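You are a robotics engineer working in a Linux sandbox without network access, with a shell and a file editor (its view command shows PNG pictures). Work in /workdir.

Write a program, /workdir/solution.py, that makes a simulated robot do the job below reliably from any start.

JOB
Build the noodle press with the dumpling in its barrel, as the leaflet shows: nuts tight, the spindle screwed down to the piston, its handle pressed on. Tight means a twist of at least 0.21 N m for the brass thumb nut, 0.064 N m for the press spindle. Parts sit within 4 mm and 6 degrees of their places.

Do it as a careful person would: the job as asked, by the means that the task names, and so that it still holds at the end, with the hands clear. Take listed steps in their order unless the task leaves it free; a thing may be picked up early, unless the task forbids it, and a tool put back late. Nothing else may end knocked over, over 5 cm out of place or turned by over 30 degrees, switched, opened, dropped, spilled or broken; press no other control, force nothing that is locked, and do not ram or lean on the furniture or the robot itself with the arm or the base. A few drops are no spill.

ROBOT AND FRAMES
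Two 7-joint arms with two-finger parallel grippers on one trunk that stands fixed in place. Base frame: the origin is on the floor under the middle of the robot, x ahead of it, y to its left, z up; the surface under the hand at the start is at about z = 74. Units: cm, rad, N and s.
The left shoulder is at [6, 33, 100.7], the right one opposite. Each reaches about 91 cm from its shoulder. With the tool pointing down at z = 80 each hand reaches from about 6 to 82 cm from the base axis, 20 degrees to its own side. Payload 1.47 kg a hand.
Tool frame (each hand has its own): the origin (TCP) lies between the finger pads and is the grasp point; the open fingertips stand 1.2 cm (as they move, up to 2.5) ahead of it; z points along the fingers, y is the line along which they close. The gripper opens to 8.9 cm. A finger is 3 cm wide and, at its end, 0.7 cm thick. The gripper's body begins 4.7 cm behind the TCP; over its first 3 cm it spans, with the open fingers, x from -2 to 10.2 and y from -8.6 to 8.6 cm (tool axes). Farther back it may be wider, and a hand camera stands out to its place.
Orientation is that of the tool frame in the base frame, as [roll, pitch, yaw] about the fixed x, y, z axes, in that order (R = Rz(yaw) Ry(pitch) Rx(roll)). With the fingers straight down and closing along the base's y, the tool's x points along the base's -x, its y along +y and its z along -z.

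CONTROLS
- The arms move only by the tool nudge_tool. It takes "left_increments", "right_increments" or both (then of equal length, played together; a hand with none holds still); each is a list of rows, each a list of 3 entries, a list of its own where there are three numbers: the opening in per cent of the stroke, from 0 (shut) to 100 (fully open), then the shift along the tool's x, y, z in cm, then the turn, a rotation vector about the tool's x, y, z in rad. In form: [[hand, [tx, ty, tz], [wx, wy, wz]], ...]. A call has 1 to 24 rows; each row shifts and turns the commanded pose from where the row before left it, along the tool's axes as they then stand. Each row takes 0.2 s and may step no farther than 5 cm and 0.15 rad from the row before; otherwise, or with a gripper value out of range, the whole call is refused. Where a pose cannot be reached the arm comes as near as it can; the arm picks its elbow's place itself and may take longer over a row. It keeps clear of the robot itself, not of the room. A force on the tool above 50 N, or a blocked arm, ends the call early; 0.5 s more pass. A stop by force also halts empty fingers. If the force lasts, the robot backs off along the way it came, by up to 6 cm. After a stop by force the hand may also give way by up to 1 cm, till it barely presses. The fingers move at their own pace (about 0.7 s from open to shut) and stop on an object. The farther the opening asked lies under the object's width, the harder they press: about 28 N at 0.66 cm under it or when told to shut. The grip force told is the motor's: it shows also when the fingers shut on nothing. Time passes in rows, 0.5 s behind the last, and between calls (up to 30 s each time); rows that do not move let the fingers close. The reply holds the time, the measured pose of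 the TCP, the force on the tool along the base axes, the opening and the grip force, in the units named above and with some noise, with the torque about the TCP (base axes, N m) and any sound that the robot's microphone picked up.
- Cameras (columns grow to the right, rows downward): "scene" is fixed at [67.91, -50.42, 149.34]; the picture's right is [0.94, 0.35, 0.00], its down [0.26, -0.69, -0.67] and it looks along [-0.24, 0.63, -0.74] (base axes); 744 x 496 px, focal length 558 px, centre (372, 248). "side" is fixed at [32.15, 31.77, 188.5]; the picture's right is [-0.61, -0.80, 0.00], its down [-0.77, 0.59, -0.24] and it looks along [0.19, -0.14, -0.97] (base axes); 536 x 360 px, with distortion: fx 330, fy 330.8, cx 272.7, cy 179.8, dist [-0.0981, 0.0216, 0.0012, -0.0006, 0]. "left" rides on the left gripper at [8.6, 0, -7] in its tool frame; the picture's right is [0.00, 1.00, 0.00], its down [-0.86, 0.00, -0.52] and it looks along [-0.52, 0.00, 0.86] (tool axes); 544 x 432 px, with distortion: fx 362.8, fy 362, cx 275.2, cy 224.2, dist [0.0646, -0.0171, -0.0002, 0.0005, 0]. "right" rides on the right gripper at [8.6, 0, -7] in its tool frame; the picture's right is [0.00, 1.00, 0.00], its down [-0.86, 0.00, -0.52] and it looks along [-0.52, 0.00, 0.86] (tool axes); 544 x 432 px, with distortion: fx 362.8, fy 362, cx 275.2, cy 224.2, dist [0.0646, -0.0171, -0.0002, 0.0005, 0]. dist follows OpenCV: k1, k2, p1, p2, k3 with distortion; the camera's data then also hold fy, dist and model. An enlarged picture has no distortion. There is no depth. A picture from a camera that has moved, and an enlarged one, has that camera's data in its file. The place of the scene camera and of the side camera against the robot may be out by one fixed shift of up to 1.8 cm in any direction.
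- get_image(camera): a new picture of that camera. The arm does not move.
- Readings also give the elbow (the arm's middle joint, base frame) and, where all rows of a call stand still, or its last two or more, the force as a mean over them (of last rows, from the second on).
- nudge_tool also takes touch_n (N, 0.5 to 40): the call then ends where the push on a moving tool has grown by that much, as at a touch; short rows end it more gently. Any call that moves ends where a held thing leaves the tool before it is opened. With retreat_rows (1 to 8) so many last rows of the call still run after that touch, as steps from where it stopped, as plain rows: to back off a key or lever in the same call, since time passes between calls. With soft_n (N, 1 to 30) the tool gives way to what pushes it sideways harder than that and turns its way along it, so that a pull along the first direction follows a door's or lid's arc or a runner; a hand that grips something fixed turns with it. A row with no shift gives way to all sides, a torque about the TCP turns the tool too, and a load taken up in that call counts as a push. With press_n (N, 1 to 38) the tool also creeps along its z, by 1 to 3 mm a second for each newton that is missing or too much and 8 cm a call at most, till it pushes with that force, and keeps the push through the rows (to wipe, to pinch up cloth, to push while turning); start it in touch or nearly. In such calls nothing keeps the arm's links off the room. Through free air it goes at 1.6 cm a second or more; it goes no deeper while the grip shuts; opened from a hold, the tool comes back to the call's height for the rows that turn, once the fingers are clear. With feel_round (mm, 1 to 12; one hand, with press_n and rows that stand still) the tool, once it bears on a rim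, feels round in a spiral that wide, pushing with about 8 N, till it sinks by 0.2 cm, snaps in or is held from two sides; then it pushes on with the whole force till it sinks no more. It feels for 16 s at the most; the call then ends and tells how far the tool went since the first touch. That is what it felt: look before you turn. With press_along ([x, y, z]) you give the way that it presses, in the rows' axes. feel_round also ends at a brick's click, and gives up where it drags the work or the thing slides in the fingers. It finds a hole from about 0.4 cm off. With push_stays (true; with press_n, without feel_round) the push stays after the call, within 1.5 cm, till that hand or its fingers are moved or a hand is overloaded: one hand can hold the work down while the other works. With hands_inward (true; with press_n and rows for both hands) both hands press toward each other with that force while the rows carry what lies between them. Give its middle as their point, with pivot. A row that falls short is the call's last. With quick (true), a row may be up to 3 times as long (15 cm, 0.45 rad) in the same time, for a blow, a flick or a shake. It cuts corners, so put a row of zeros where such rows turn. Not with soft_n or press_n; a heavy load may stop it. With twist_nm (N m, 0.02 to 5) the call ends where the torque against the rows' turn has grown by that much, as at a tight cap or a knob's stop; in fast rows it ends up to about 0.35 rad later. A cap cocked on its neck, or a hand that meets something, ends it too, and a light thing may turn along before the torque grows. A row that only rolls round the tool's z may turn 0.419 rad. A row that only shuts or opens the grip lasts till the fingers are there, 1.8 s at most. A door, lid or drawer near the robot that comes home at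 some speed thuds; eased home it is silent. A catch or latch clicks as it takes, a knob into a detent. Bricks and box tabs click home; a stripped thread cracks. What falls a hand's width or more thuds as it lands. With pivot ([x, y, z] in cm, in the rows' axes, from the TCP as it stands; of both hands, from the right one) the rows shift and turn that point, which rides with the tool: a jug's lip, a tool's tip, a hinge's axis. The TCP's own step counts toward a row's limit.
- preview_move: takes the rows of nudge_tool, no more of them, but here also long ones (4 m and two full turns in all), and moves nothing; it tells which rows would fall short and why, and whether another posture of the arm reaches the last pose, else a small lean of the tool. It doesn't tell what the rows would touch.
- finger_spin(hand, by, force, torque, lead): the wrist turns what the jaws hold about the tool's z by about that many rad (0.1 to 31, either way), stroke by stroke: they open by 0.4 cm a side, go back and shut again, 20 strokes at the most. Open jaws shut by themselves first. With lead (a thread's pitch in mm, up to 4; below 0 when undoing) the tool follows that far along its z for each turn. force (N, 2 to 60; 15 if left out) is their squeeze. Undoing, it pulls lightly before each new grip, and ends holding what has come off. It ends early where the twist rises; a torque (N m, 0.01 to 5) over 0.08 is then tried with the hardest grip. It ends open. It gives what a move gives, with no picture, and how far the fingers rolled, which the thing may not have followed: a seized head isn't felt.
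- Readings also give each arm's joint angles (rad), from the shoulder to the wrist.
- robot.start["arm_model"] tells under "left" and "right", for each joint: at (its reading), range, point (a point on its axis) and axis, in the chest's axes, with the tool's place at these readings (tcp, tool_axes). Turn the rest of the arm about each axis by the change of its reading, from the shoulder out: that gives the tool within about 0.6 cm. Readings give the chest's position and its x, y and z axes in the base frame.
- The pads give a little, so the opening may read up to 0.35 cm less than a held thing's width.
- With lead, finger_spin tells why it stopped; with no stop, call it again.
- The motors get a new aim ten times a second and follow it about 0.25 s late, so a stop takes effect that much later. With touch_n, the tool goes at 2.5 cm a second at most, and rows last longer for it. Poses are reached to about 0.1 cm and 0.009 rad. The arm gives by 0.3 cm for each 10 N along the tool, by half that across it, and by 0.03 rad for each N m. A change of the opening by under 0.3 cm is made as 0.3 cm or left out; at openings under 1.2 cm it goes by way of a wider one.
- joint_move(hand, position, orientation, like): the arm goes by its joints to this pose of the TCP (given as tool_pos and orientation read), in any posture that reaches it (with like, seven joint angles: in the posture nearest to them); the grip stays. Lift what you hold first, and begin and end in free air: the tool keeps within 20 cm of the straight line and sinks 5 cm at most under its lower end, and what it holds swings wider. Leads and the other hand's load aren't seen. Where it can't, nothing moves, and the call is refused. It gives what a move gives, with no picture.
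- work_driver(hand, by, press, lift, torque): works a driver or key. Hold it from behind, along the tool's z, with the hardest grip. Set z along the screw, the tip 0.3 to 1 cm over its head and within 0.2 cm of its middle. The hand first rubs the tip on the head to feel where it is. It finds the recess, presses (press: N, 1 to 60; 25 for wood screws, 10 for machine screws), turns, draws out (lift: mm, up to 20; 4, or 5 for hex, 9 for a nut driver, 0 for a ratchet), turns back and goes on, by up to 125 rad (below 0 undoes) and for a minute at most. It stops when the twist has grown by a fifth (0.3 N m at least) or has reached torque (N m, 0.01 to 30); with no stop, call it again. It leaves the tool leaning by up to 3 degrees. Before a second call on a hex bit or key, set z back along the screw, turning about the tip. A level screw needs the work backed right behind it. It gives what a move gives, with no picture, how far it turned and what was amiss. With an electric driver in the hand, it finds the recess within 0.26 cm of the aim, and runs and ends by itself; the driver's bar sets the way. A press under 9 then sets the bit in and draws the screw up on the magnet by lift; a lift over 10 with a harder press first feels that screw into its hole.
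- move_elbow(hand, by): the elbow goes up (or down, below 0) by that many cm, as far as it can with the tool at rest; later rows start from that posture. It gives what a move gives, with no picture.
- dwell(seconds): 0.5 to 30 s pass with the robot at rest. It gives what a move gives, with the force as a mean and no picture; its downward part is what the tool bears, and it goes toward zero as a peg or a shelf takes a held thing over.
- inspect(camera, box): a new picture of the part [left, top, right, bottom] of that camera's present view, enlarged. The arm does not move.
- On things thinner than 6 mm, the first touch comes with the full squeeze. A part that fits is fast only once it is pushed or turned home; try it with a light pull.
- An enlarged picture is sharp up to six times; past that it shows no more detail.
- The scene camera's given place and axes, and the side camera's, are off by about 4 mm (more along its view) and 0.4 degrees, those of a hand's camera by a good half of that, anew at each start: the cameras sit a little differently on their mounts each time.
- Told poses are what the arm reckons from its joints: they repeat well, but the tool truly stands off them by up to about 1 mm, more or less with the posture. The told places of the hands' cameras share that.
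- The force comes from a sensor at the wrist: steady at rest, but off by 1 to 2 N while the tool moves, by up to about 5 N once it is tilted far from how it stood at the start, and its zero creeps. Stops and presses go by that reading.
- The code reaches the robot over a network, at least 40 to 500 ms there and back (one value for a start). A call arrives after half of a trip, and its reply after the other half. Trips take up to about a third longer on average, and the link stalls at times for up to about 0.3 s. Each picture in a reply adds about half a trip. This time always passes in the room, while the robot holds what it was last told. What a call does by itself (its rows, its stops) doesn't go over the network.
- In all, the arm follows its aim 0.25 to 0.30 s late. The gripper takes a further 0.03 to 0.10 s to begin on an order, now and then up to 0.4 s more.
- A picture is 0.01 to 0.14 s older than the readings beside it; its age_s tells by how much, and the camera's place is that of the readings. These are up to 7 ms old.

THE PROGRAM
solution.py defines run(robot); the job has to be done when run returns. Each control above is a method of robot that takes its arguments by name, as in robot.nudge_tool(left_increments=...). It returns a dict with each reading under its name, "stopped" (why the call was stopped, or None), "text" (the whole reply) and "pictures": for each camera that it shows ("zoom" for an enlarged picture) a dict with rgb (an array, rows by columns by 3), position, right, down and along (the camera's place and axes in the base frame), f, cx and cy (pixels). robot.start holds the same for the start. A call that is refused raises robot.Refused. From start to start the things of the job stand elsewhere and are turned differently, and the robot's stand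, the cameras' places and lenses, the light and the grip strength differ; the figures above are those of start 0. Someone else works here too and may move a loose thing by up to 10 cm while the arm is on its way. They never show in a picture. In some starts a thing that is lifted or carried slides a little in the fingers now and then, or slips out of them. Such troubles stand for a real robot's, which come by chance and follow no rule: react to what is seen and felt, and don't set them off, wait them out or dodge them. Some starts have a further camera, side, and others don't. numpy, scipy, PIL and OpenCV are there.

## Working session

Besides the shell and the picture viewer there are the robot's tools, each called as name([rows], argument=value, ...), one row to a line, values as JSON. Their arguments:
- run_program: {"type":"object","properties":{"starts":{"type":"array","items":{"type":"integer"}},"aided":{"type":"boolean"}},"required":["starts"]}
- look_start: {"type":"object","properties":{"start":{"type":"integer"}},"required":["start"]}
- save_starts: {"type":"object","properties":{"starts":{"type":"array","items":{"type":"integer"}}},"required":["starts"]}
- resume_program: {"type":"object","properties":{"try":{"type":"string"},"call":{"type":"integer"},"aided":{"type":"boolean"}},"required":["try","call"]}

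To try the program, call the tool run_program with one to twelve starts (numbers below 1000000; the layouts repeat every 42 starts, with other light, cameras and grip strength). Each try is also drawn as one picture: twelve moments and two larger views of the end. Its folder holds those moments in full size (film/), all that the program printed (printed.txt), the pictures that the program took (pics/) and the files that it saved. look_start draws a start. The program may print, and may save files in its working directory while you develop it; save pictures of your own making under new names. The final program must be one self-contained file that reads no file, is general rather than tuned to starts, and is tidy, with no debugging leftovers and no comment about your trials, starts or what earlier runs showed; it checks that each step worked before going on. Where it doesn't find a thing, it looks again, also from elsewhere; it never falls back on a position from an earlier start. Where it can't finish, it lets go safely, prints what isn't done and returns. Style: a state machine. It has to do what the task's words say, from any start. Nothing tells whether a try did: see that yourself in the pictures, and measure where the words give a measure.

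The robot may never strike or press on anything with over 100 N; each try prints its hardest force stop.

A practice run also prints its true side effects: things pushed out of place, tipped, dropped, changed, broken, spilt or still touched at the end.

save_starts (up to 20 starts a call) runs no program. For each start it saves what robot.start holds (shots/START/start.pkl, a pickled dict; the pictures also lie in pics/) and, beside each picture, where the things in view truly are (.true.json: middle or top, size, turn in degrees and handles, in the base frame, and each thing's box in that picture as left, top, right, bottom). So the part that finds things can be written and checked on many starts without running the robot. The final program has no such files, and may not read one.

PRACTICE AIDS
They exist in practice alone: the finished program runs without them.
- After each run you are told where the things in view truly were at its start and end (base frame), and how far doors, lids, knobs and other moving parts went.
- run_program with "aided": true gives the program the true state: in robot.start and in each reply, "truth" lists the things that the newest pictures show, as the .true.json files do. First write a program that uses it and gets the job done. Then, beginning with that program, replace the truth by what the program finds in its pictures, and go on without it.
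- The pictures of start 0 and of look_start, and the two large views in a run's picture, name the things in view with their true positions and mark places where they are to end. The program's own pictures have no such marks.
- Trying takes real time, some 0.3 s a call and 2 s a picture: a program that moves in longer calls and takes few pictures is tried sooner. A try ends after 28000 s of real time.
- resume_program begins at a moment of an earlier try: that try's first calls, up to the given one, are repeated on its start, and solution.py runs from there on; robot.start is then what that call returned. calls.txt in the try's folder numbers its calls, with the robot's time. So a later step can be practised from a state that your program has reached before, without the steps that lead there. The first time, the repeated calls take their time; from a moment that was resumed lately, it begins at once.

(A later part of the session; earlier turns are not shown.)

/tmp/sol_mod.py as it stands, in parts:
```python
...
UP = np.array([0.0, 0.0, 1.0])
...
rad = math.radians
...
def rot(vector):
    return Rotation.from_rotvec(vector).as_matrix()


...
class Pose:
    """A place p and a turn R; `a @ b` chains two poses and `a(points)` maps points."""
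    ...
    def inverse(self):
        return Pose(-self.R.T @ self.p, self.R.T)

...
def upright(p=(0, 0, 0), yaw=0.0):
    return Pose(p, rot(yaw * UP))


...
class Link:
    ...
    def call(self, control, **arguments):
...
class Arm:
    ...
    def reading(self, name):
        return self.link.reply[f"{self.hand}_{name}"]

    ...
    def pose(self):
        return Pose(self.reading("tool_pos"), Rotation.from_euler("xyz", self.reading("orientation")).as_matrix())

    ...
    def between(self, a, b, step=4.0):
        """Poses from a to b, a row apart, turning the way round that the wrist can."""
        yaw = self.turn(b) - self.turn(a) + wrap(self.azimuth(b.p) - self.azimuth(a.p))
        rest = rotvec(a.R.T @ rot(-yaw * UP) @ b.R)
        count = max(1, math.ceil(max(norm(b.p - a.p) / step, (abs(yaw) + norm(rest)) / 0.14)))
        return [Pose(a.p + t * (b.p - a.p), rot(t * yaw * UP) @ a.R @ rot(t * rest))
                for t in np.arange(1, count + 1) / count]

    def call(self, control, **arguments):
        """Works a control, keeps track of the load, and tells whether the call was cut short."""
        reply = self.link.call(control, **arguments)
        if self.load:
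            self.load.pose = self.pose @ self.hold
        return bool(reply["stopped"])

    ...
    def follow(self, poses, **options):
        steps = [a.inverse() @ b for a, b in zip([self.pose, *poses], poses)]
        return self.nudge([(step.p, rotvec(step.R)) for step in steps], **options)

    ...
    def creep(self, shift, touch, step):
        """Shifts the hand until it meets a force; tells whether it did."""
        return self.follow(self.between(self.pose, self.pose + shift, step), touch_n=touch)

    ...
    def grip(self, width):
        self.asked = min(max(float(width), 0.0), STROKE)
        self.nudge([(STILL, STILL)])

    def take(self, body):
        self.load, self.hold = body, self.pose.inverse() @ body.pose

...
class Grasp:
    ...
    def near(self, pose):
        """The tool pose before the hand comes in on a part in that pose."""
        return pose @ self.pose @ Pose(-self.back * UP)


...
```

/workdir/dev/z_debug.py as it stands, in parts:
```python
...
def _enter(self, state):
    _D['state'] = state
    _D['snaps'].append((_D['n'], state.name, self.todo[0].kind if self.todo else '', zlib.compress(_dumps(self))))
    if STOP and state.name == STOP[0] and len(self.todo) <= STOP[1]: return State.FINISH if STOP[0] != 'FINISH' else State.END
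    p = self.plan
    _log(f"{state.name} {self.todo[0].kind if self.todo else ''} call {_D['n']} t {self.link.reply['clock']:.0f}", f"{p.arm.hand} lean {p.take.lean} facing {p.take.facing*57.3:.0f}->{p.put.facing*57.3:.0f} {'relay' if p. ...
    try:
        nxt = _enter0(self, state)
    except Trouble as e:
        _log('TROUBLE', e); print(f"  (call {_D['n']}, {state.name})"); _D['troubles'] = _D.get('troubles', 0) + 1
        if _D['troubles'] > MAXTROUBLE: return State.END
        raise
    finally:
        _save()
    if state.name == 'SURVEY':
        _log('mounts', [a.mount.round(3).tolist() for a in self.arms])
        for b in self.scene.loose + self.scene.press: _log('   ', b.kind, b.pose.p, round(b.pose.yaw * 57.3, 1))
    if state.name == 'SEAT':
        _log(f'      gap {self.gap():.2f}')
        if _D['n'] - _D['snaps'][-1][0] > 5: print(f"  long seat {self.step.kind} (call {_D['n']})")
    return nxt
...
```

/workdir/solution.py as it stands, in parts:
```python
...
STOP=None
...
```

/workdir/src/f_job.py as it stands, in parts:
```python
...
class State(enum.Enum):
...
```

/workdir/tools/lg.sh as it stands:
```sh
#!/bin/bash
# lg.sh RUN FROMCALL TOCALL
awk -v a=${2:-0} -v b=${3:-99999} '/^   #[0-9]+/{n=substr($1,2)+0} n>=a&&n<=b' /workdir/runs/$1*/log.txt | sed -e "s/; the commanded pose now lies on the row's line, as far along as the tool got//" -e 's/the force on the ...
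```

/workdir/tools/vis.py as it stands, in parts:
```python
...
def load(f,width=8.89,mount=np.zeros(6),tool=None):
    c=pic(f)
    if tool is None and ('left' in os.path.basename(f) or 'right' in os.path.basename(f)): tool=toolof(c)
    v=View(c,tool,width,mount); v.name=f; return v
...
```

View /tmp/o.png

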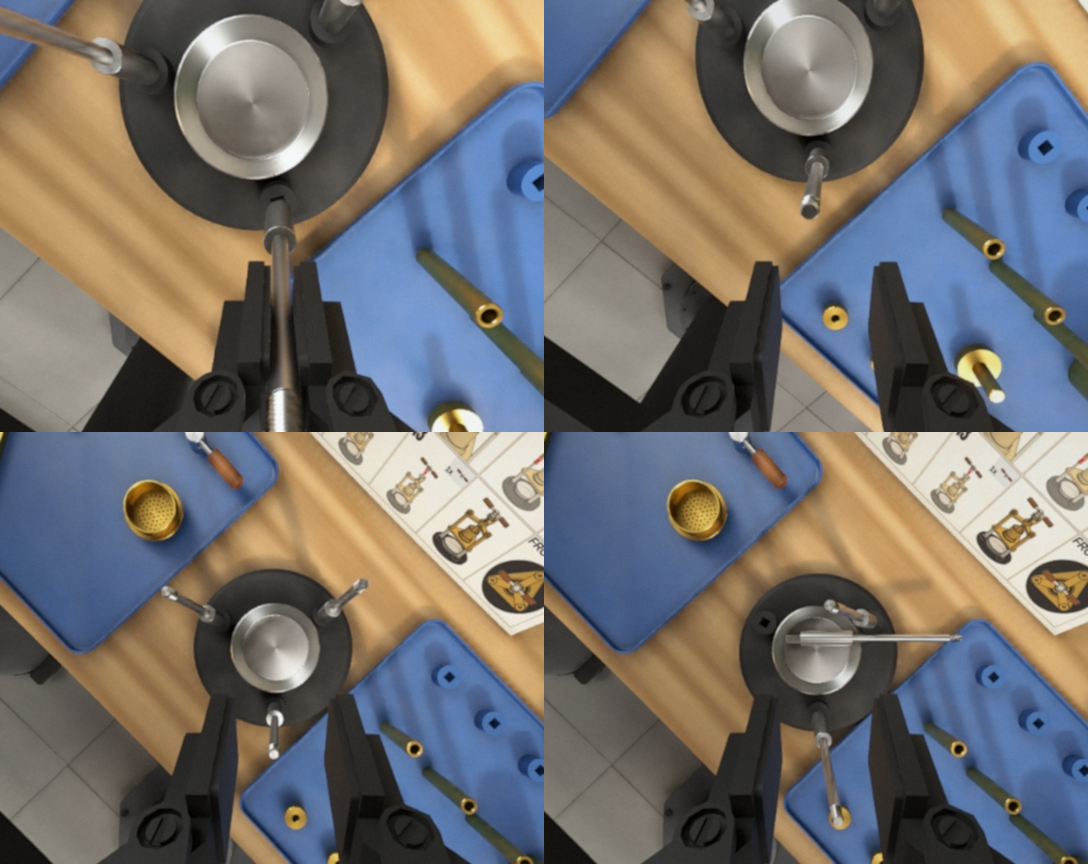

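```bash
cd /workdir; cat > /tmp/ft.py <<'E'
import pickle,sys,glob,numpy as np
for run in sys.argv[1:]:
    d=pickle.load(open(f'/workdir/runs/{run}/state.pkl','rb'))
    last=None; print('==',run)
    for l in d['looks']:
        T=[t for t in l['truth'] if t['name'].split()[-1] in('leg','foot','dish')]
        f=[t for t in T if t['name'].endswith('foot')]
        if not f: continue
        f=f[0]; cur=np.array(f['centre']+[f['yaw']])
        if last is not None and (np.abs(cur-last)[:2].max()>0.15 or abs(cur[3]-last[3])>1.5):
            print('  prev',pl)
            print('  now ',l['n'],l['state'],l['hand'],[(t['name'].split()[-1],*t['centre'],t['yaw'],t['tilt']) for t in T if np.hypot(*(np.array(t['centre'])-f['centre'])[:2])<9])
        last=cur; pl=(l['n'],l['state'],[(t['name'].split()[-1],*t['centre'],t['yaw'],t['tilt']) for t in T if np.hypot(*(np.array(t['centre'])-f['centre'])[:2])<9])
E
python3 /tmp/ft.py $(ls runs | grep -E '^03[0-2]_') 2>&1 | sed "s/'//g" | cut -c1-250
```

```text
== 030_start0
== 030_start13
  prev (59, ALIGN, [(foot, 55.5, 24.9, 75.6, -87.0, 0), (dish, 55.6, 24.9, 76.2, -74.0, 0), (leg, 62.7, 25.3, 87.9, -87.0, 0)])
  now  66 CHECK left [(foot, 55.7, 25.3, 75.6, -86.0, 0), (dish, 55.8, 25.1, 76.2, -73.0, 0), (leg, 62.9, 25.8, 85.4, -86.0, 0)]
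== 030_start25
== 030_start3
== 030_start31
== 030_start7
  prev (60, ALIGN, [(foot, 51.2, 20.0, 75.6, -90.0, 0), (dish, 51.3, 20.3, 76.2, -74.0, 0), (leg, 58.4, 20.0, 88.0, 0.0, 0)])
  now  67 CHECK left [(foot, 51.0, 20.0, 75.6, -90.0, 0), (dish, 50.9, 19.9, 76.2, -72.0, 0), (leg, 58.2, 20.0, 85.4, 0.0, 0)]
Traceback (most recent call last):
  File "/tmp/ft.py", line 3, in <module>
    d=pickle.load(open(f/workdir/runs/{run}/state.pkl,rb))
                  ~~~~^^^^^^^^^^^^^^^^^^^^^^^^^^^^^^^^^^^^^^^
FileNotFoundError: [Errno 2] No such file or directory: /workdir/runs/031_start13/state.pkl
```

```bash
cd /workdir; python3 /tmp/ft.py $(ls runs | grep -E '^032_') 2>&1 | sed "s/'//g" | cut -c1-250; ls runs/031_start13; cat runs/031_start13/printed.txt | head -30
```

```text
== 032_start1
== 032_start10
  prev (61, ALIGN, [(foot, 50.3, 25.1, 75.6, -93.0, 0), (dish, 50.3, 25.2, 76.2, -78.0, 0), (leg, 57.5, 24.6, 88.0, -3.0, 0)])
  now  67 CHECK left [(foot, 50.9, 25.0, 75.6, -94.0, 0), (dish, 50.9, 24.9, 76.2, -77.0, 0), (leg, 58.1, 24.6, 85.4, -4.0, 0)]
  prev (81, ALIGN, [(foot, 50.9, 25.0, 75.6, -94.0, 0), (dish, 50.9, 24.9, 76.2, -77.0, 0), (leg, 58.1, 24.6, 85.4, -4.0, 0), (leg, 47.7, 31.2, 88.1, -64.0, 1)])
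  now  87 CHECK left [(foot, 52.0, 26.0, 75.6, -87.0, 0), (dish, 51.9, 26.2, 76.2, -67.0, 0), (leg, 59.2, 26.3, 85.5, 3.0, 0), (leg, 48.1, 32.1, 85.5, -57.0, 0)]
== 032_start11
== 032_start12
== 032_start15
== 032_start2
== 032_start3
  prev (101, ALIGN, [(foot, 61.2, 25.0, 75.6, -90.0, 0), (dish, 61.2, 25.1, 76.2, -78.0, 0), (leg, 68.4, 25.0, 85.4, -90.0, 0), (leg, 57.6, 31.2, 85.4, -150.0, 0), (leg, 57.6, 18.8, 88.0, -29.0, 0)])
  now  107 CHECK right [(foot, 62.4, 25.2, 75.6, -98.0, 0), (dish, 62.1, 25.4, 76.3, -96.0, 0), (leg, 69.6, 23.9, 85.5, -98.0, 2), (leg, 59.3, 32.1, 85.8, -158.0, 3), (leg, 57.7, 19.4, 85.5, -38.0, 1)]
  prev (107, CHECK, [(foot, 62.4, 25.2, 75.6, -98.0, 0), (dish, 62.1, 25.4, 76.3, -96.0, 0), (leg, 69.6, 23.9, 85.5, -98.0, 2), (leg, 59.3, 32.1, 85.8, -158.0, 3), (leg, 57.7, 19.4, 85.5, -38.0, 1)])
  now  109 CHECK right [(foot, 59.7, 23.2, 75.7, -102.0, 0), (dish, 59.8, 23.1, 76.5, -119.0, 2), (leg, 66.5, 21.8, 85.6, -102.0, 1), (leg, 57.2, 30.2, 86.2, -162.0, 1), (leg, 54.8, 17.5, 85.6, -42.0, 2)]
  prev (109, CHECK, [(foot, 59.7, 23.2, 75.7, -102.0, 0), (dish, 59.8, 23.1, 76.5, -119.0, 2), (leg, 66.5, 21.8, 85.6, -102.0, 1), (leg, 57.2, 30.2, 86.2, -162.0, 1), (leg, 54.8, 17.5, 85.6, -42.0, 2)])
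  now  110 CHECK right [(foot, 59.3, 22.7, 75.6, -104.0, 0), (dish, 59.4, 23.0, 76.2, -125.0, 0), (leg, 64.4, 22.7, 86.4, -104.0, 16), (leg, 64.9, 19.7, 77.7, -157.0, 82), (leg, 53.7, 15.8, 86.5, -43.0, 11)]
== 032_start31
== 032_start5
== 032_start6
== 032_start8
== 032_start9
calls.txt
film
film.png
log.txt
pics
printed.txt
solution.py
nudge_tool  136.9 [62.43, 25.48, 94.3] [0.1, 0.1, -2.0] [([55.5, 24.9, 75.6], -87.0), ([62.6, 25.4, 87.6], -87.0)]
nudge_tool 5 141.2 [62.5, 25.39, 92.62] [0.1, -0.1, -1.7] [([55.5, 24.9, 75.6], -87.0), ([62.7, 25.3, 86.0], -87.0)]
nudge_tool 14 145.3 [62.75, 25.34, 92.07] [-1.5, 0.1, 9.7] [([55.5, 24.9, 75.6], -87.0), ([62.9, 25.2, 85.5], -87.0)]
nudge_tool  147.7 [62.75, 25.33, 92.06] [0.2, 0.0, -0.4] [([55.5, 24.9, 75.6], -87.0), ([62.7, 25.3, 85.5], -87.0)]
nudge_tool  150.1 [60.58, 26.38, 99.64] [0.1, 0.1, -0.4] [([55.5, 24.9, 75.6], -87.0), ([62.7, 25.3, 85.4], -87.0)]
nudge_tool  151.4 [60.75, 26.35, 100.48] [0.3, 0.3, -0.6] [([55.5, 24.9, 75.6], -87.0), ([62.7, 25.3, 85.4], -87.0)]
```

```bash
cd /workdir; sed -i 's#/workdir/runs/$1\*/log.txt#/workdir/runs/$1/log.txt#' tools/lg.sh; tools/lg.sh 032_start10 58 90 | cut -c1-220 | grep -v track; tools/lg.sh 030_start13 59 68 | cut -c1-220| grep -v track;  tools/lg.sh 030_start7 60 68 | cut -c1-220| grep -v track
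```

```text
 #58 [134.0] L nudge 13 p[56. 20.45 96.94] f[0.2 -0.1 -1.3] t[0.01 0.04 0.] w0.81 g29.0 q[-0.08 1.84 0.7] 
 TRUE press leg [55.9, 20.4, 90.6] -3.0 0 [80.7, 100.6]
 #60 [138.8] L nudge 18 {touch_n: 7} p[57.65 24.71 94.33] f[0.2 0. -1.2] t[0. 0.04 0.01] w0.81 g28.4 q[-0.11 1.86 0.6] 
 TRUE press leg [57.5, 24.6, 88.0] -3.0 0 [78.1, 98.0]
SEAT leg call 61 t 139 
 #62 [140.5] L nudge 2 {touch_n: 7} p[57.61 24.78 93.96] f[0.1 -0.1 -1.1] t[0.02 0.02 0.] w0.81 g27.7 q[-0.11 1.85 0.59] 
 #63 [144.3] L nudge 16 {touch_n: 5} p[57.66 24.8 92.52] f[0.2 0. -1.3] t[-0.01 -0.04 0.01] w0.81 g27.6 q[-0.11 1.88 0.59] 
 #64 [148.7] L nudge 19 {touch_n: 14} p[57.65 24.79 91.76] f[0.3 0.4 0.3] t[0.02 -0.06 0.01] w0.81 g27.8 q[-0.11 1.9 0.59] stopped in row 19 : TOUCH
 gap 0.00
RELEASE leg call 64 t 149 
 #65 [149.7] L nudge 1 p[57.66 24.79 91.76] f[-0.1 -0.1 0.2] t[0.02 0. 0.01] w3.0 g0.1 q[-0.11 1.89 0.59] 
 #66 [151.5] L nudge 6 p[57.71 24.91 100.46] f[0.3 -0.3 0.] t[0.04 0.05 0.] w3.0 g0.0 q[-0.11 1.72 0.6] 
CHECK leg call 66 t 152 
 TRUE press leg [58.1, 24.6, 85.4] -4.0 0 [75.5, 95.4]
 #68 [153.5] L nudge 5 p[60.73 26.47 109.32] f[0. -0.1 -0.1] t[0.02 0.01 0.] w3.0 g0.0 q[-0.13 1.33 0.63] 
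 TRUE press leg [58.1, 24.6, 85.4] -4.0 0 [75.5, 95.4]
 fit leg d[-0.01 0.07 0.01] r[0.11 0.33 -0.] -> [57.95 24.49 75.51] top [58.07 24.45 95.41] yaw -3.8 like 0.64
CHOOSE leg call 69 t 154 
REACH leg call 69 t 154 left lean 0 facing 300->210 
 #70 [155.5] L nudge 1 p[60.71 26.45 109.3] f[0. 0.1 0.3] t[-0.01 0.01 0.] w3.0 g0.1 q[-0.13 1.33 0.63] 
 #71 [158.9] L nudge 14 p[62.3 -0.96 102.35] f[0. -0.1 0.] t[0.02 0.01 0.] w3.0 g0.0 q[0.19 0.74 -0.46] 
 TRUE press leg [62.2, -1.0, 84.4] -90.0 0 [74.5, 94.4]
 #73 [160.6] L nudge 3 p[62.21 -1.04 99.41] f[0.2 -0.1 0.5] t[0.02 0.04 0.] w3.0 g0.0 q[0.19 0.94 -0.45] 
 TRUE press leg [62.2, -1.0, 84.4] -90.0 0 [74.5, 94.4]
GRASP leg call 74 t 161 
 #75 [165.2] L nudge 19 {touch_n: 7} p[62.05 -1.11 90.75] f[0. 0. 0.6] t[0.01 0.01 0.] w3.0 g0.1 q[0.19 1.19 -0.43] 
 #76 [166.4] L nudge 1 p[62.09 -1.09 90.76] f[1.1 0.4 0.4] t[0.07 -0.1 0.] w0.81 g28.2 q[0.19 1.2 -0.43] 
 #77 [168.1] L nudge 5 p[62.07 -1.07 94.27] f[-0.1 0.1 -1.6] t[-0.01 0. -0.01] w0.81 g27.9 q[0.2 1.11 -0.44] 
ALIGN leg call 77 t 168 
 #78 [171.2] L nudge 12 p[43.47 30.48 96.93] f[0. -0.1 -1.3] t[0.02 0. 0.] w0.81 g27.6 q[-0.01 2.35 -0.52] 
 TRUE press leg [43.4, 30.5, 90.6] -64.0 0 [80.7, 100.6]
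 #80 [175.8] L nudge 17 {touch_n: 7} p[47.67 31.15 94.38] f[0.3 -0.4 -1.3] t[0.05 0.04 0.01] w0.81 g27.4 q[-0.03 2.28 -0.54] 
 TRUE press leg [47.7, 31.2, 88.1] -64.0 1 [78.1, 98.0]
SEAT leg call 81 t 176 
 #82 [177.4] L nudge 2 {touch_n: 7} p[47.71 31.33 94.07] f[0.3 -0.1 -1.4] t[0.02 0.04 0.] w0.81 g28.2 q[-0.03 2.28 -0.54] 
 #83 [181.4] L nudge 17 {touch_n: 5} p[47.72 31.32 92.49] f[-0.1 0.1 -1.] t[-0.02 -0.01 0.] w0.81 g27.4 q[-0.03 2.31 -0.54] 
 #84 [185.4] L nudge 18 {touch_n: 14} p[47.79 31.25 91.76] f[0.5 0.3 -0.1] t[0. -0.02 0.] w0.81 g27.8 q[-0.03 2.32 -0.54] stopped in row 17 : TOUCH
 gap -0.00
RELEASE leg call 84 t 185 
 #85 [186.4] L nudge 1 p[47.71 31.34 91.79] f[0.4 0. 0.4] t[0. 0.07 0.] w3.0 g0.0 q[-0.03 2.32 -0.54] 
 #86 [188.2] L nudge 6 p[47.63 31.24 100.5] f[-0.9 -0.1 -0.1] t[0.02 -0.11 0.] w3.0 g0.0 q[-0.03 2.15 -0.53] 
CHECK leg call 86 t 188 
 TRUE press leg [48.1, 32.1, 85.5] -57.0 0 [75.5, 95.4]
 #88 [190.7] L nudge 8 p[47.71 32.04 109.52] f[-0.2 0. 0.4] t[0.01 -0.02 0.03] w3.0 g0.1 q[-0.25 2.27 -1.] 
 TRUE press leg [48.1, 32.0, 85.4] -57.0 0 [75.5, 95.4]
 fit leg d[-0. -0.03 -0.] r[-0.05 0.07 0.] -> [48.01 31.93 75.5] top [48.04 31.95 95.4] yaw 122.7 like 0.5
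CHOOSE leg call 89 t 191 
REACH leg call 89 t 191 left lean 15 facing 330->60 
 #90 [192.9] L nudge 1 p[47.71 32.05 109.53] f[-0.4 0.1 0.4] t[0.01 -0.04 0.04] w3.0 g0.0 q[-0.25 2.27 -1.] 
 TRUE press leg [62.7, 25.3, 87.9] -87.0 0 [78.0, 97.9]
 fit leg d[-0.02 0.03 0.01] r[-0. 0.01 0.] -> [62.74 25.17 78.03] top [62.67 25.2 97.93] yaw 3.1 like 0.63
 fit leg d[0. -0. 0.01] r[-0.01 0.02 0.] -> [62.74 25.17 78.04] top [62.68 25.2 97.94] yaw 3.1 like 0.63
SEAT leg call 59 t 135 
 #60 [136.9] L nudge 2 p[62.45 25.4 94.25] f[0. -0.3 -1.9] t[0.03 0.02 0.] w0.82 g27.4 q[0.07 1.95 -0.44] 
 #61 [141.0] L nudge 16 {touch_n: 5} p[62.52 25.4 92.77] f[0.3 -0.2 -1.7] t[0.02 0.03 -0.01] w0.82 g27.9 q[0.07 1.97 -0.44] 
 #62 [145.1] L nudge 17 {touch_n: 14} p[62.73 25.32 92.07] f[-1.5 0.1 9.5] t[-0.03 0.19 -0.01] w0.82 g27.4 q[0.07 1.98 -0.45] 
RELEASE leg call 62 t 145 
 #63 [147.1] L nudge 1 p[62.73 25.32 92.07] f[0.2 0.2 -0.3] t[-0.04 0.02 -0.02] w2.99 g0.0 q[0.07 1.98 -0.45] 
 #64 [149.2] L nudge 6 p[60.53 26.38 99.68] f[0.3 -0.1 -0.4] t[0. 0.03 -0.01] w2.99 g0.0 q[0.06 1.95 -0.45] 
 #65 [150.2] L nudge 1 p[60.69 26.33 100.44] f[0.1 0.2 -0.5] t[-0.05 0. -0.03] w2.99 g0.0 q[0.06 1.93 -0.44] 
CHECK leg call 65 t 150 
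 TRUE press leg [62.9, 25.8, 85.4] -86.0 0 [75.5, 95.4]
 #67 [152.8] L nudge 7 p[59.29 25.7 109.41] f[0.6 -0.2 -0.2] t[0.03 0.07 0.] w2.99 g0.0 q[0.1 2.07 -0.02] 
 TRUE press leg [62.9, 25.8, 85.4] -86.0 0 [75.5, 95.4]
 fit foot+ d[0.18 0.18 -0.] r[0. 0. -1.] -> [55.67 25.01 74.] top [55.67 25.01 77.2] yaw 2.1 like 0.68
 fit leg d[0.12 0.08 -0.04] r[0.81 -1.15 -0.] -> [62.99 25.35 75.46] top [62.59 25.07 95.35] yaw 2.1 like 0.21
 verdict ([0.14015557019686117, 0.27007355685591034], array([0.12, 0.08, -0.04]), 0.024544119478624844)
CHOOSE leg call 68 t 153 
REACH leg call 68 t 153 left lean 15 facing 330->150 
 TRUE press leg [58.4, 20.0, 88.0] 0.0 0 [78.1, 98.0]
 fit leg d[-0.04 -0.05 -0.] r[-0.06 0.12 0.] -> [58.42 19.83 78.08] top [58.47 19.83 97.98] yaw 90.1 like 0.59
 fit leg d[-0. -0. -0.] r[-0. 0.01 0.] -> [58.42 19.83 78.08] top [58.48 19.83 97.98] yaw 90.1 like 0.59
 fit foot+ d[-0.03 -0.02 0.] r[0. 0. -0.] -> [51.22 19.91 74.] top [51.22 19.91 77.2] yaw -0.1 like 0.69
SEAT leg call 60 t 125 
 #61 [126.2] L nudge 2 p[58.51 20.03 93.95] f[0.4 0. -1.3] t[0. 0.06 0.] w0.76 g27.9 q[0.04 1.79 0.51] 
 #62 [129.9] L nudge 16 {touch_n: 5} p[58.52 20.08 92.31] f[0.5 -0.3 -1.7] t[0.02 0.09 0.] w0.76 g28.2 q[0.04 1.82 0.51] 
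 #63 [133.5] L nudge 15 {touch_n: 14} p[58.71 20.02 91.72] f[-0.9 0.8 10.3] t[0.08 0.26 0.] w0.76 g27.9 q[0.04 1.83 0.51] 
RELEASE leg call 63 t 134 
 #64 [135.3] L nudge 1 p[58.7 20.02 91.71] f[0.5 0.1 -0.6] t[-0.01 0.08 0.] w3.01 g0.1 q[0.04 1.83 0.51] 
 #65 [137.3] L nudge 6 p[58.51 20.07 99.5] f[0.4 -0.3 -0.8] t[0.05 0.06 -0.01] w3.01 g0.0 q[0.04 1.69 0.51] 
 #66 [138.1] L nudge 1 p[58.71 20.05 100.38] f[0.5 0. -0.3] t[0.01 0.09 -0.01] w3.01 g0.1 q[0.04 1.66 0.51] 
CHECK leg call 66 t 138 
 TRUE press leg [58.2, 20.0, 85.4] 0.0 0 [75.5, 95.4]
 #68 [139.8] L nudge 5 p[61.83 21.57 109.42] f[0.4 0. -0.2] t[0.01 0.06 -0.01] w3.01 g0.0 q[0.01 1.22 0.65] 
```

```bash
cd /workdir; ls -la dev tools; cat tools/build.py; tail -30 runs/031_start13/solution.py; cat runs/031_start13/log.txt | cut -c1-200
```

```text
dev:
total 92
drwxr-xr-x  2 agent agent 4096 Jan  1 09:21 .
drwxr-xr-x 10 agent agent 4096 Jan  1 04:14 ..
-rw-r--r--  1 agent agent 1974 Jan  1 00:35 base0.py
-rw-r--r--  1 agent agent 5298 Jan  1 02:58 base1.py
-rw-r--r--  1 agent agent 1045 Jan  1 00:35 t1.py
-rw-r--r--  1 agent agent 1584 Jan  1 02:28 t10.py
-rw-r--r--  1 agent agent  422 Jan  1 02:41 t11.py
-rw-r--r--  1 agent agent 1248 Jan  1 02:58 t12.py
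-rw-r--r--  1 agent agent 1103 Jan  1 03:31 t13.py
-rw-r--r--  1 agent agent  933 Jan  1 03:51 t14.py
-rw-r--r--  1 agent agent  588 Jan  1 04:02 t15.py
-rw-r--r--  1 agent agent 1079 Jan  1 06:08 t16.py
-rw-r--r--  1 agent agent 1976 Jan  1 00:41 t2.py
-rw-r--r--  1 agent agent  530 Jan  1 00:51 t3.py
-rw-r--r--  1 agent agent 1569 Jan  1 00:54 t4.py
-rw-r--r--  1 agent agent  824 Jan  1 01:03 t5.py
-rw-r--r--  1 agent agent  602 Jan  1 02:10 t6.py
-rw-r--r--  1 agent agent 1335 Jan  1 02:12 t7.py
-rw-r--r--  1 agent agent  613 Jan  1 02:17 t8.py
-rw-r--r--  1 agent agent 1926 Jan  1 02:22 t9.py
-rw-r--r--  1 agent agent 5834 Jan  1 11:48 z_debug.py

tools:
total 56
drwxr-xr-x  2 agent agent 4096 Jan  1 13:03 .
drwxr-xr-x 10 agent agent 4096 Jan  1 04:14 ..
-rw-r--r--  1 agent agent  958 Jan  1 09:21 build.py
-rw-r--r--  1 agent agent 1353 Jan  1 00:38 cam.py
-rw-r--r--  1 agent agent 2992 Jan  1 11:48 dry.py
-rw-r--r--  1 agent agent 1547 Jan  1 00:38 kin.py
-rw-r--r--  1 agent agent  936 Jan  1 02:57 lay.py
-rwxr-xr-x  1 agent agent  465 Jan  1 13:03 lg.sh
-rwxr-xr-x  1 agent agent  236 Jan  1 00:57 log.sh
-rw-r--r--  1 agent agent  703 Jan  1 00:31 mont.py
-rw-r--r--  1 agent agent 3320 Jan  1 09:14 plan42.py
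-rw-r--r--  1 agent agent 1977 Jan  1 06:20 rings.py
-rw-r--r--  1 agent agent 4952 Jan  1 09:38 vis.py
"""build.py [final] [resume=RUN:CALL[:STATE]] [stop=STATE:N] [max=N] [exp=FILE]"""
import sys,glob,pickle,base64
a=dict(x.split('=') if '=' in x else (x,1) for x in sys.argv[1:])
s=''.join(open(f).read() for f in sorted(glob.glob('/workdir/src/[a-y]_*.py')))
if 'final' not in a:
    res=None
    if 'resume' in a:
        run,call,*st=a['resume'].split(':'); d=glob.glob(f'/workdir/runs/{run}*')[0]
        sn=[x for x in pickle.load(open(d+'/state.pkl','rb'))['snaps'] if x[0]==int(call) and (not st or x[1]==st[0])][0]
        res=(sn[0],sn[1],base64.b64encode(sn[3]).decode()); print('resume',d,sn[:3])
    stop=(a['stop'].split(':')[0],int(a['stop'].split(':')[1])) if 'stop' in a else None
    s+=f"\nRESUME={res!r}\nSTOP={stop!r}\nMAXTROUBLE={int(a.get('max',99))}\n"+open('/workdir/dev/z_debug.py').read()
    if 'exp' in a: s+=open(a['exp']).read()
open('/workdir/solution.py','w').write(s); compile(s,'s','exec'); print(len(s.split('\n')),'lines')
        _save()
    if state.name == 'SURVEY':
        _log('mounts', [a.mount.round(3).tolist() for a in self.arms])
        for b in self.scene.loose + self.scene.press: _log('   ', b.kind, b.pose.p, round(b.pose.yaw * 57.3, 1))
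    if state.name == 'CHECK': _log('      verdict', getattr(self, 'verdict', ''))
    if nxt.name == 'SEARCH': print(f"  search {self.step.kind} after {state.name} (call {_D['n']})")
    return nxt
Job.enter = _enter
def run(robot):
    try:
        if RESUME:
            link = Link(robot); n, state, blob = RESUME
            job = _loads(zlib.decompress(base64.b64decode(blob)), link); _D['n'] = n; _D['job'] = job; _D['state'] = State[state]
            if 'experiment' in _G: return experiment(job)
            job.run(State[state])
        else:
            _D['job'] = job = Job(robot); job.run()
        print('clock', job.link.reply['clock'], 'calls', _D['n'], 'left to do', len(job.todo))
    except Exception:
        print(traceback.format_exc()); _log(traceback.format_exc())

def experiment(job):
    c0=Link.call
    def c(self,control,**k):
        r=c0(self,control,**k)
        t=self.robot.get_image(camera='scene')['truth']
        print(control,k.get('touch_n',''),r['clock'],r['left_tool_pos'],r['left_ft_force'],[(x['centre'],x['yaw']) for x in t if 'foot' in x['name'] or ('leg' in x['name'] and x['centre'][1]>15)])
        return r
    Link.call=c
    job.seat(); job.release()
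   #60 [136.9] L nudge 2  p[62.43 25.48 94.3 ] f[ 0.1  0.1 -2. ] t[-0.01  0.02 -0.01] w0.82 g27.7 q[ 0.07  1.95 -0.44] 
   #61 [141.2] L nudge 16 {'touch_n': 5} p[62.5  25.39 92.62] f[ 0.1 -0.1 -1.7] t[ 0.01  0.02 -0.01] w0.82 g27.2 q[ 0.07  1.97 -0.44] 
   #62 [145.3] L nudge 15 {'touch_n': 14} p[62.75 25.34 92.07] f[-1.5  0.1  9.7] t[-0.06  0.19 -0.02] w0.82 g28.1 q[ 0.07  1.97 -0.45] 
   #63 [147.7] L nudge 1  p[62.75 25.33 92.06] f[ 0.2  0.  -0.4] t[-0.01  0.02 -0.01] w2.99 g0.0 q[ 0.07  1.98 -0.45] 
   #64 [150.1] L nudge 6  p[60.58 26.38 99.64] f[ 0.1  0.1 -0.4] t[-0.02  0.   -0.02] w2.99 g0.1 q[ 0.06  1.94 -0.45] 
   #65 [151.4] L nudge 1  p[ 60.75  26.35 100.48] f[ 0.3  0.3 -0.6] t[-0.05  0.03 -0.03] w2.99 g0.0 q[ 0.06  1.92 -0.45] 
```

```bash
cd /workdir; python3 - <<'E'
s=open('dev/z_debug.py').read()
s=s.replace("""    if STOP and state.name == STOP[0] and len(self.todo) <= STOP[1]: return""","""    if STOP and state.name == STOP[0] and len(self.todo) <= STOP[1] and 'experiment' in _G: experiment(self); return State.END
    if STOP and state.name == STOP[0] and len(self.todo) <= STOP[1]: return""")
open('dev/z_debug.py','w').write(s)
E
cat > dev/x1.py <<'E'

def experiment(job):
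    import json
    arm, step, link = job.arm, job.step, job.link
    rng = np.random.default_rng(int(link.reply['clock'] * 1000))
    out = open('exp.txt', 'w')
    def truth():
        T = link.reply.get('truth', [])
        f = [t for t in T if t['name'].endswith('foot')]
        if not f: return None
        f = f[0]; near = [t for t in T if t['name'].split()[-1] in ('dish', 'leg') and np.hypot(*(np.array(t['centre']) - f['centre'])[:2]) < 10]
        near.sort(key=lambda t: t['name'])
        return [round(link.reply['clock'], 1)] + [[*t['centre'], t['yaw'], t['tilt']] for t in [f] + near]
    def fpose(T): return upright([*T[1][:2], 74], rad(T[1][3]))
    link.call('get_image', camera='scene'); T0 = truth()
    F0, seat0 = fpose(T0), arm.pose
    tip0 = arm.load.pose.p.copy(); arm.load = None
    for k in range(42):
        v = k % 4; rec = dict(k=k, v=v, lean=job.plan.take.lean)
        if k:
            link.call('get_image', camera='scene'); T = truth()
            if len(T) < 4 or T[3][4] > 3: break
            M = fpose(T) @ F0.inverse(); seat = M @ seat0; tip = M(tip0)
            arm.follow([seat @ Pose(-step.back * UP), *arm.between(seat @ Pose(-step.back * UP), seat, 2.0)])
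            arm.grip(0)
            if arm.width < 0.5: break
            d = np.r_[rng.normal(0, 0.04, 2), 0]; r = rng.normal(0, [0.004, 0.004, 0.015]); rec['d'], rec['r'] = d.round(2).tolist(), (r * 57.3).round(1).tolist()
            goal = Pose(tip + d, rot(r)) @ Pose(-tip) @ seat
            arm.follow([seat + 0.9 * UP, goal + 0.9 * UP, goal + 0.4 * UP])
            arm.creep(-1.2 * UP, 4 if v == 1 else 14, 0.1)
            if v == 2: arm.follow([arm.pose + 0.2 * UP])
        rec['f'], rec['t'], rec['dz'] = arm.reading('ft_force'), arm.reading('ft_torque'), round(arm.pose.p[2] - seat0.p[2], 2)
        S = [truth()]
        if v == 3:
            arm.grip(1.25); S.append(truth()); link.call('dwell', seconds=0.5)
        arm.grip(3.0); S.append(truth())
        arm.follow(arm.between(arm.pose, arm.pose @ Pose(-step.back * UP), 1.5)); S.append(truth())
        for _ in range(12):
            link.call('dwell', seconds=0.5); S.append(truth())
            if S[-1] and S[-2] and S[-1][1:] == S[-2][1:]: break
        rec['S'] = S
        print(json.dumps(rec), file=out, flush=True)
    print('cycles', k, 'clock', link.reply['clock'])
E
python3 tools/build.py stop=RELEASE:17 exp=dev/x1.py
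```

```text
1785 lines
```

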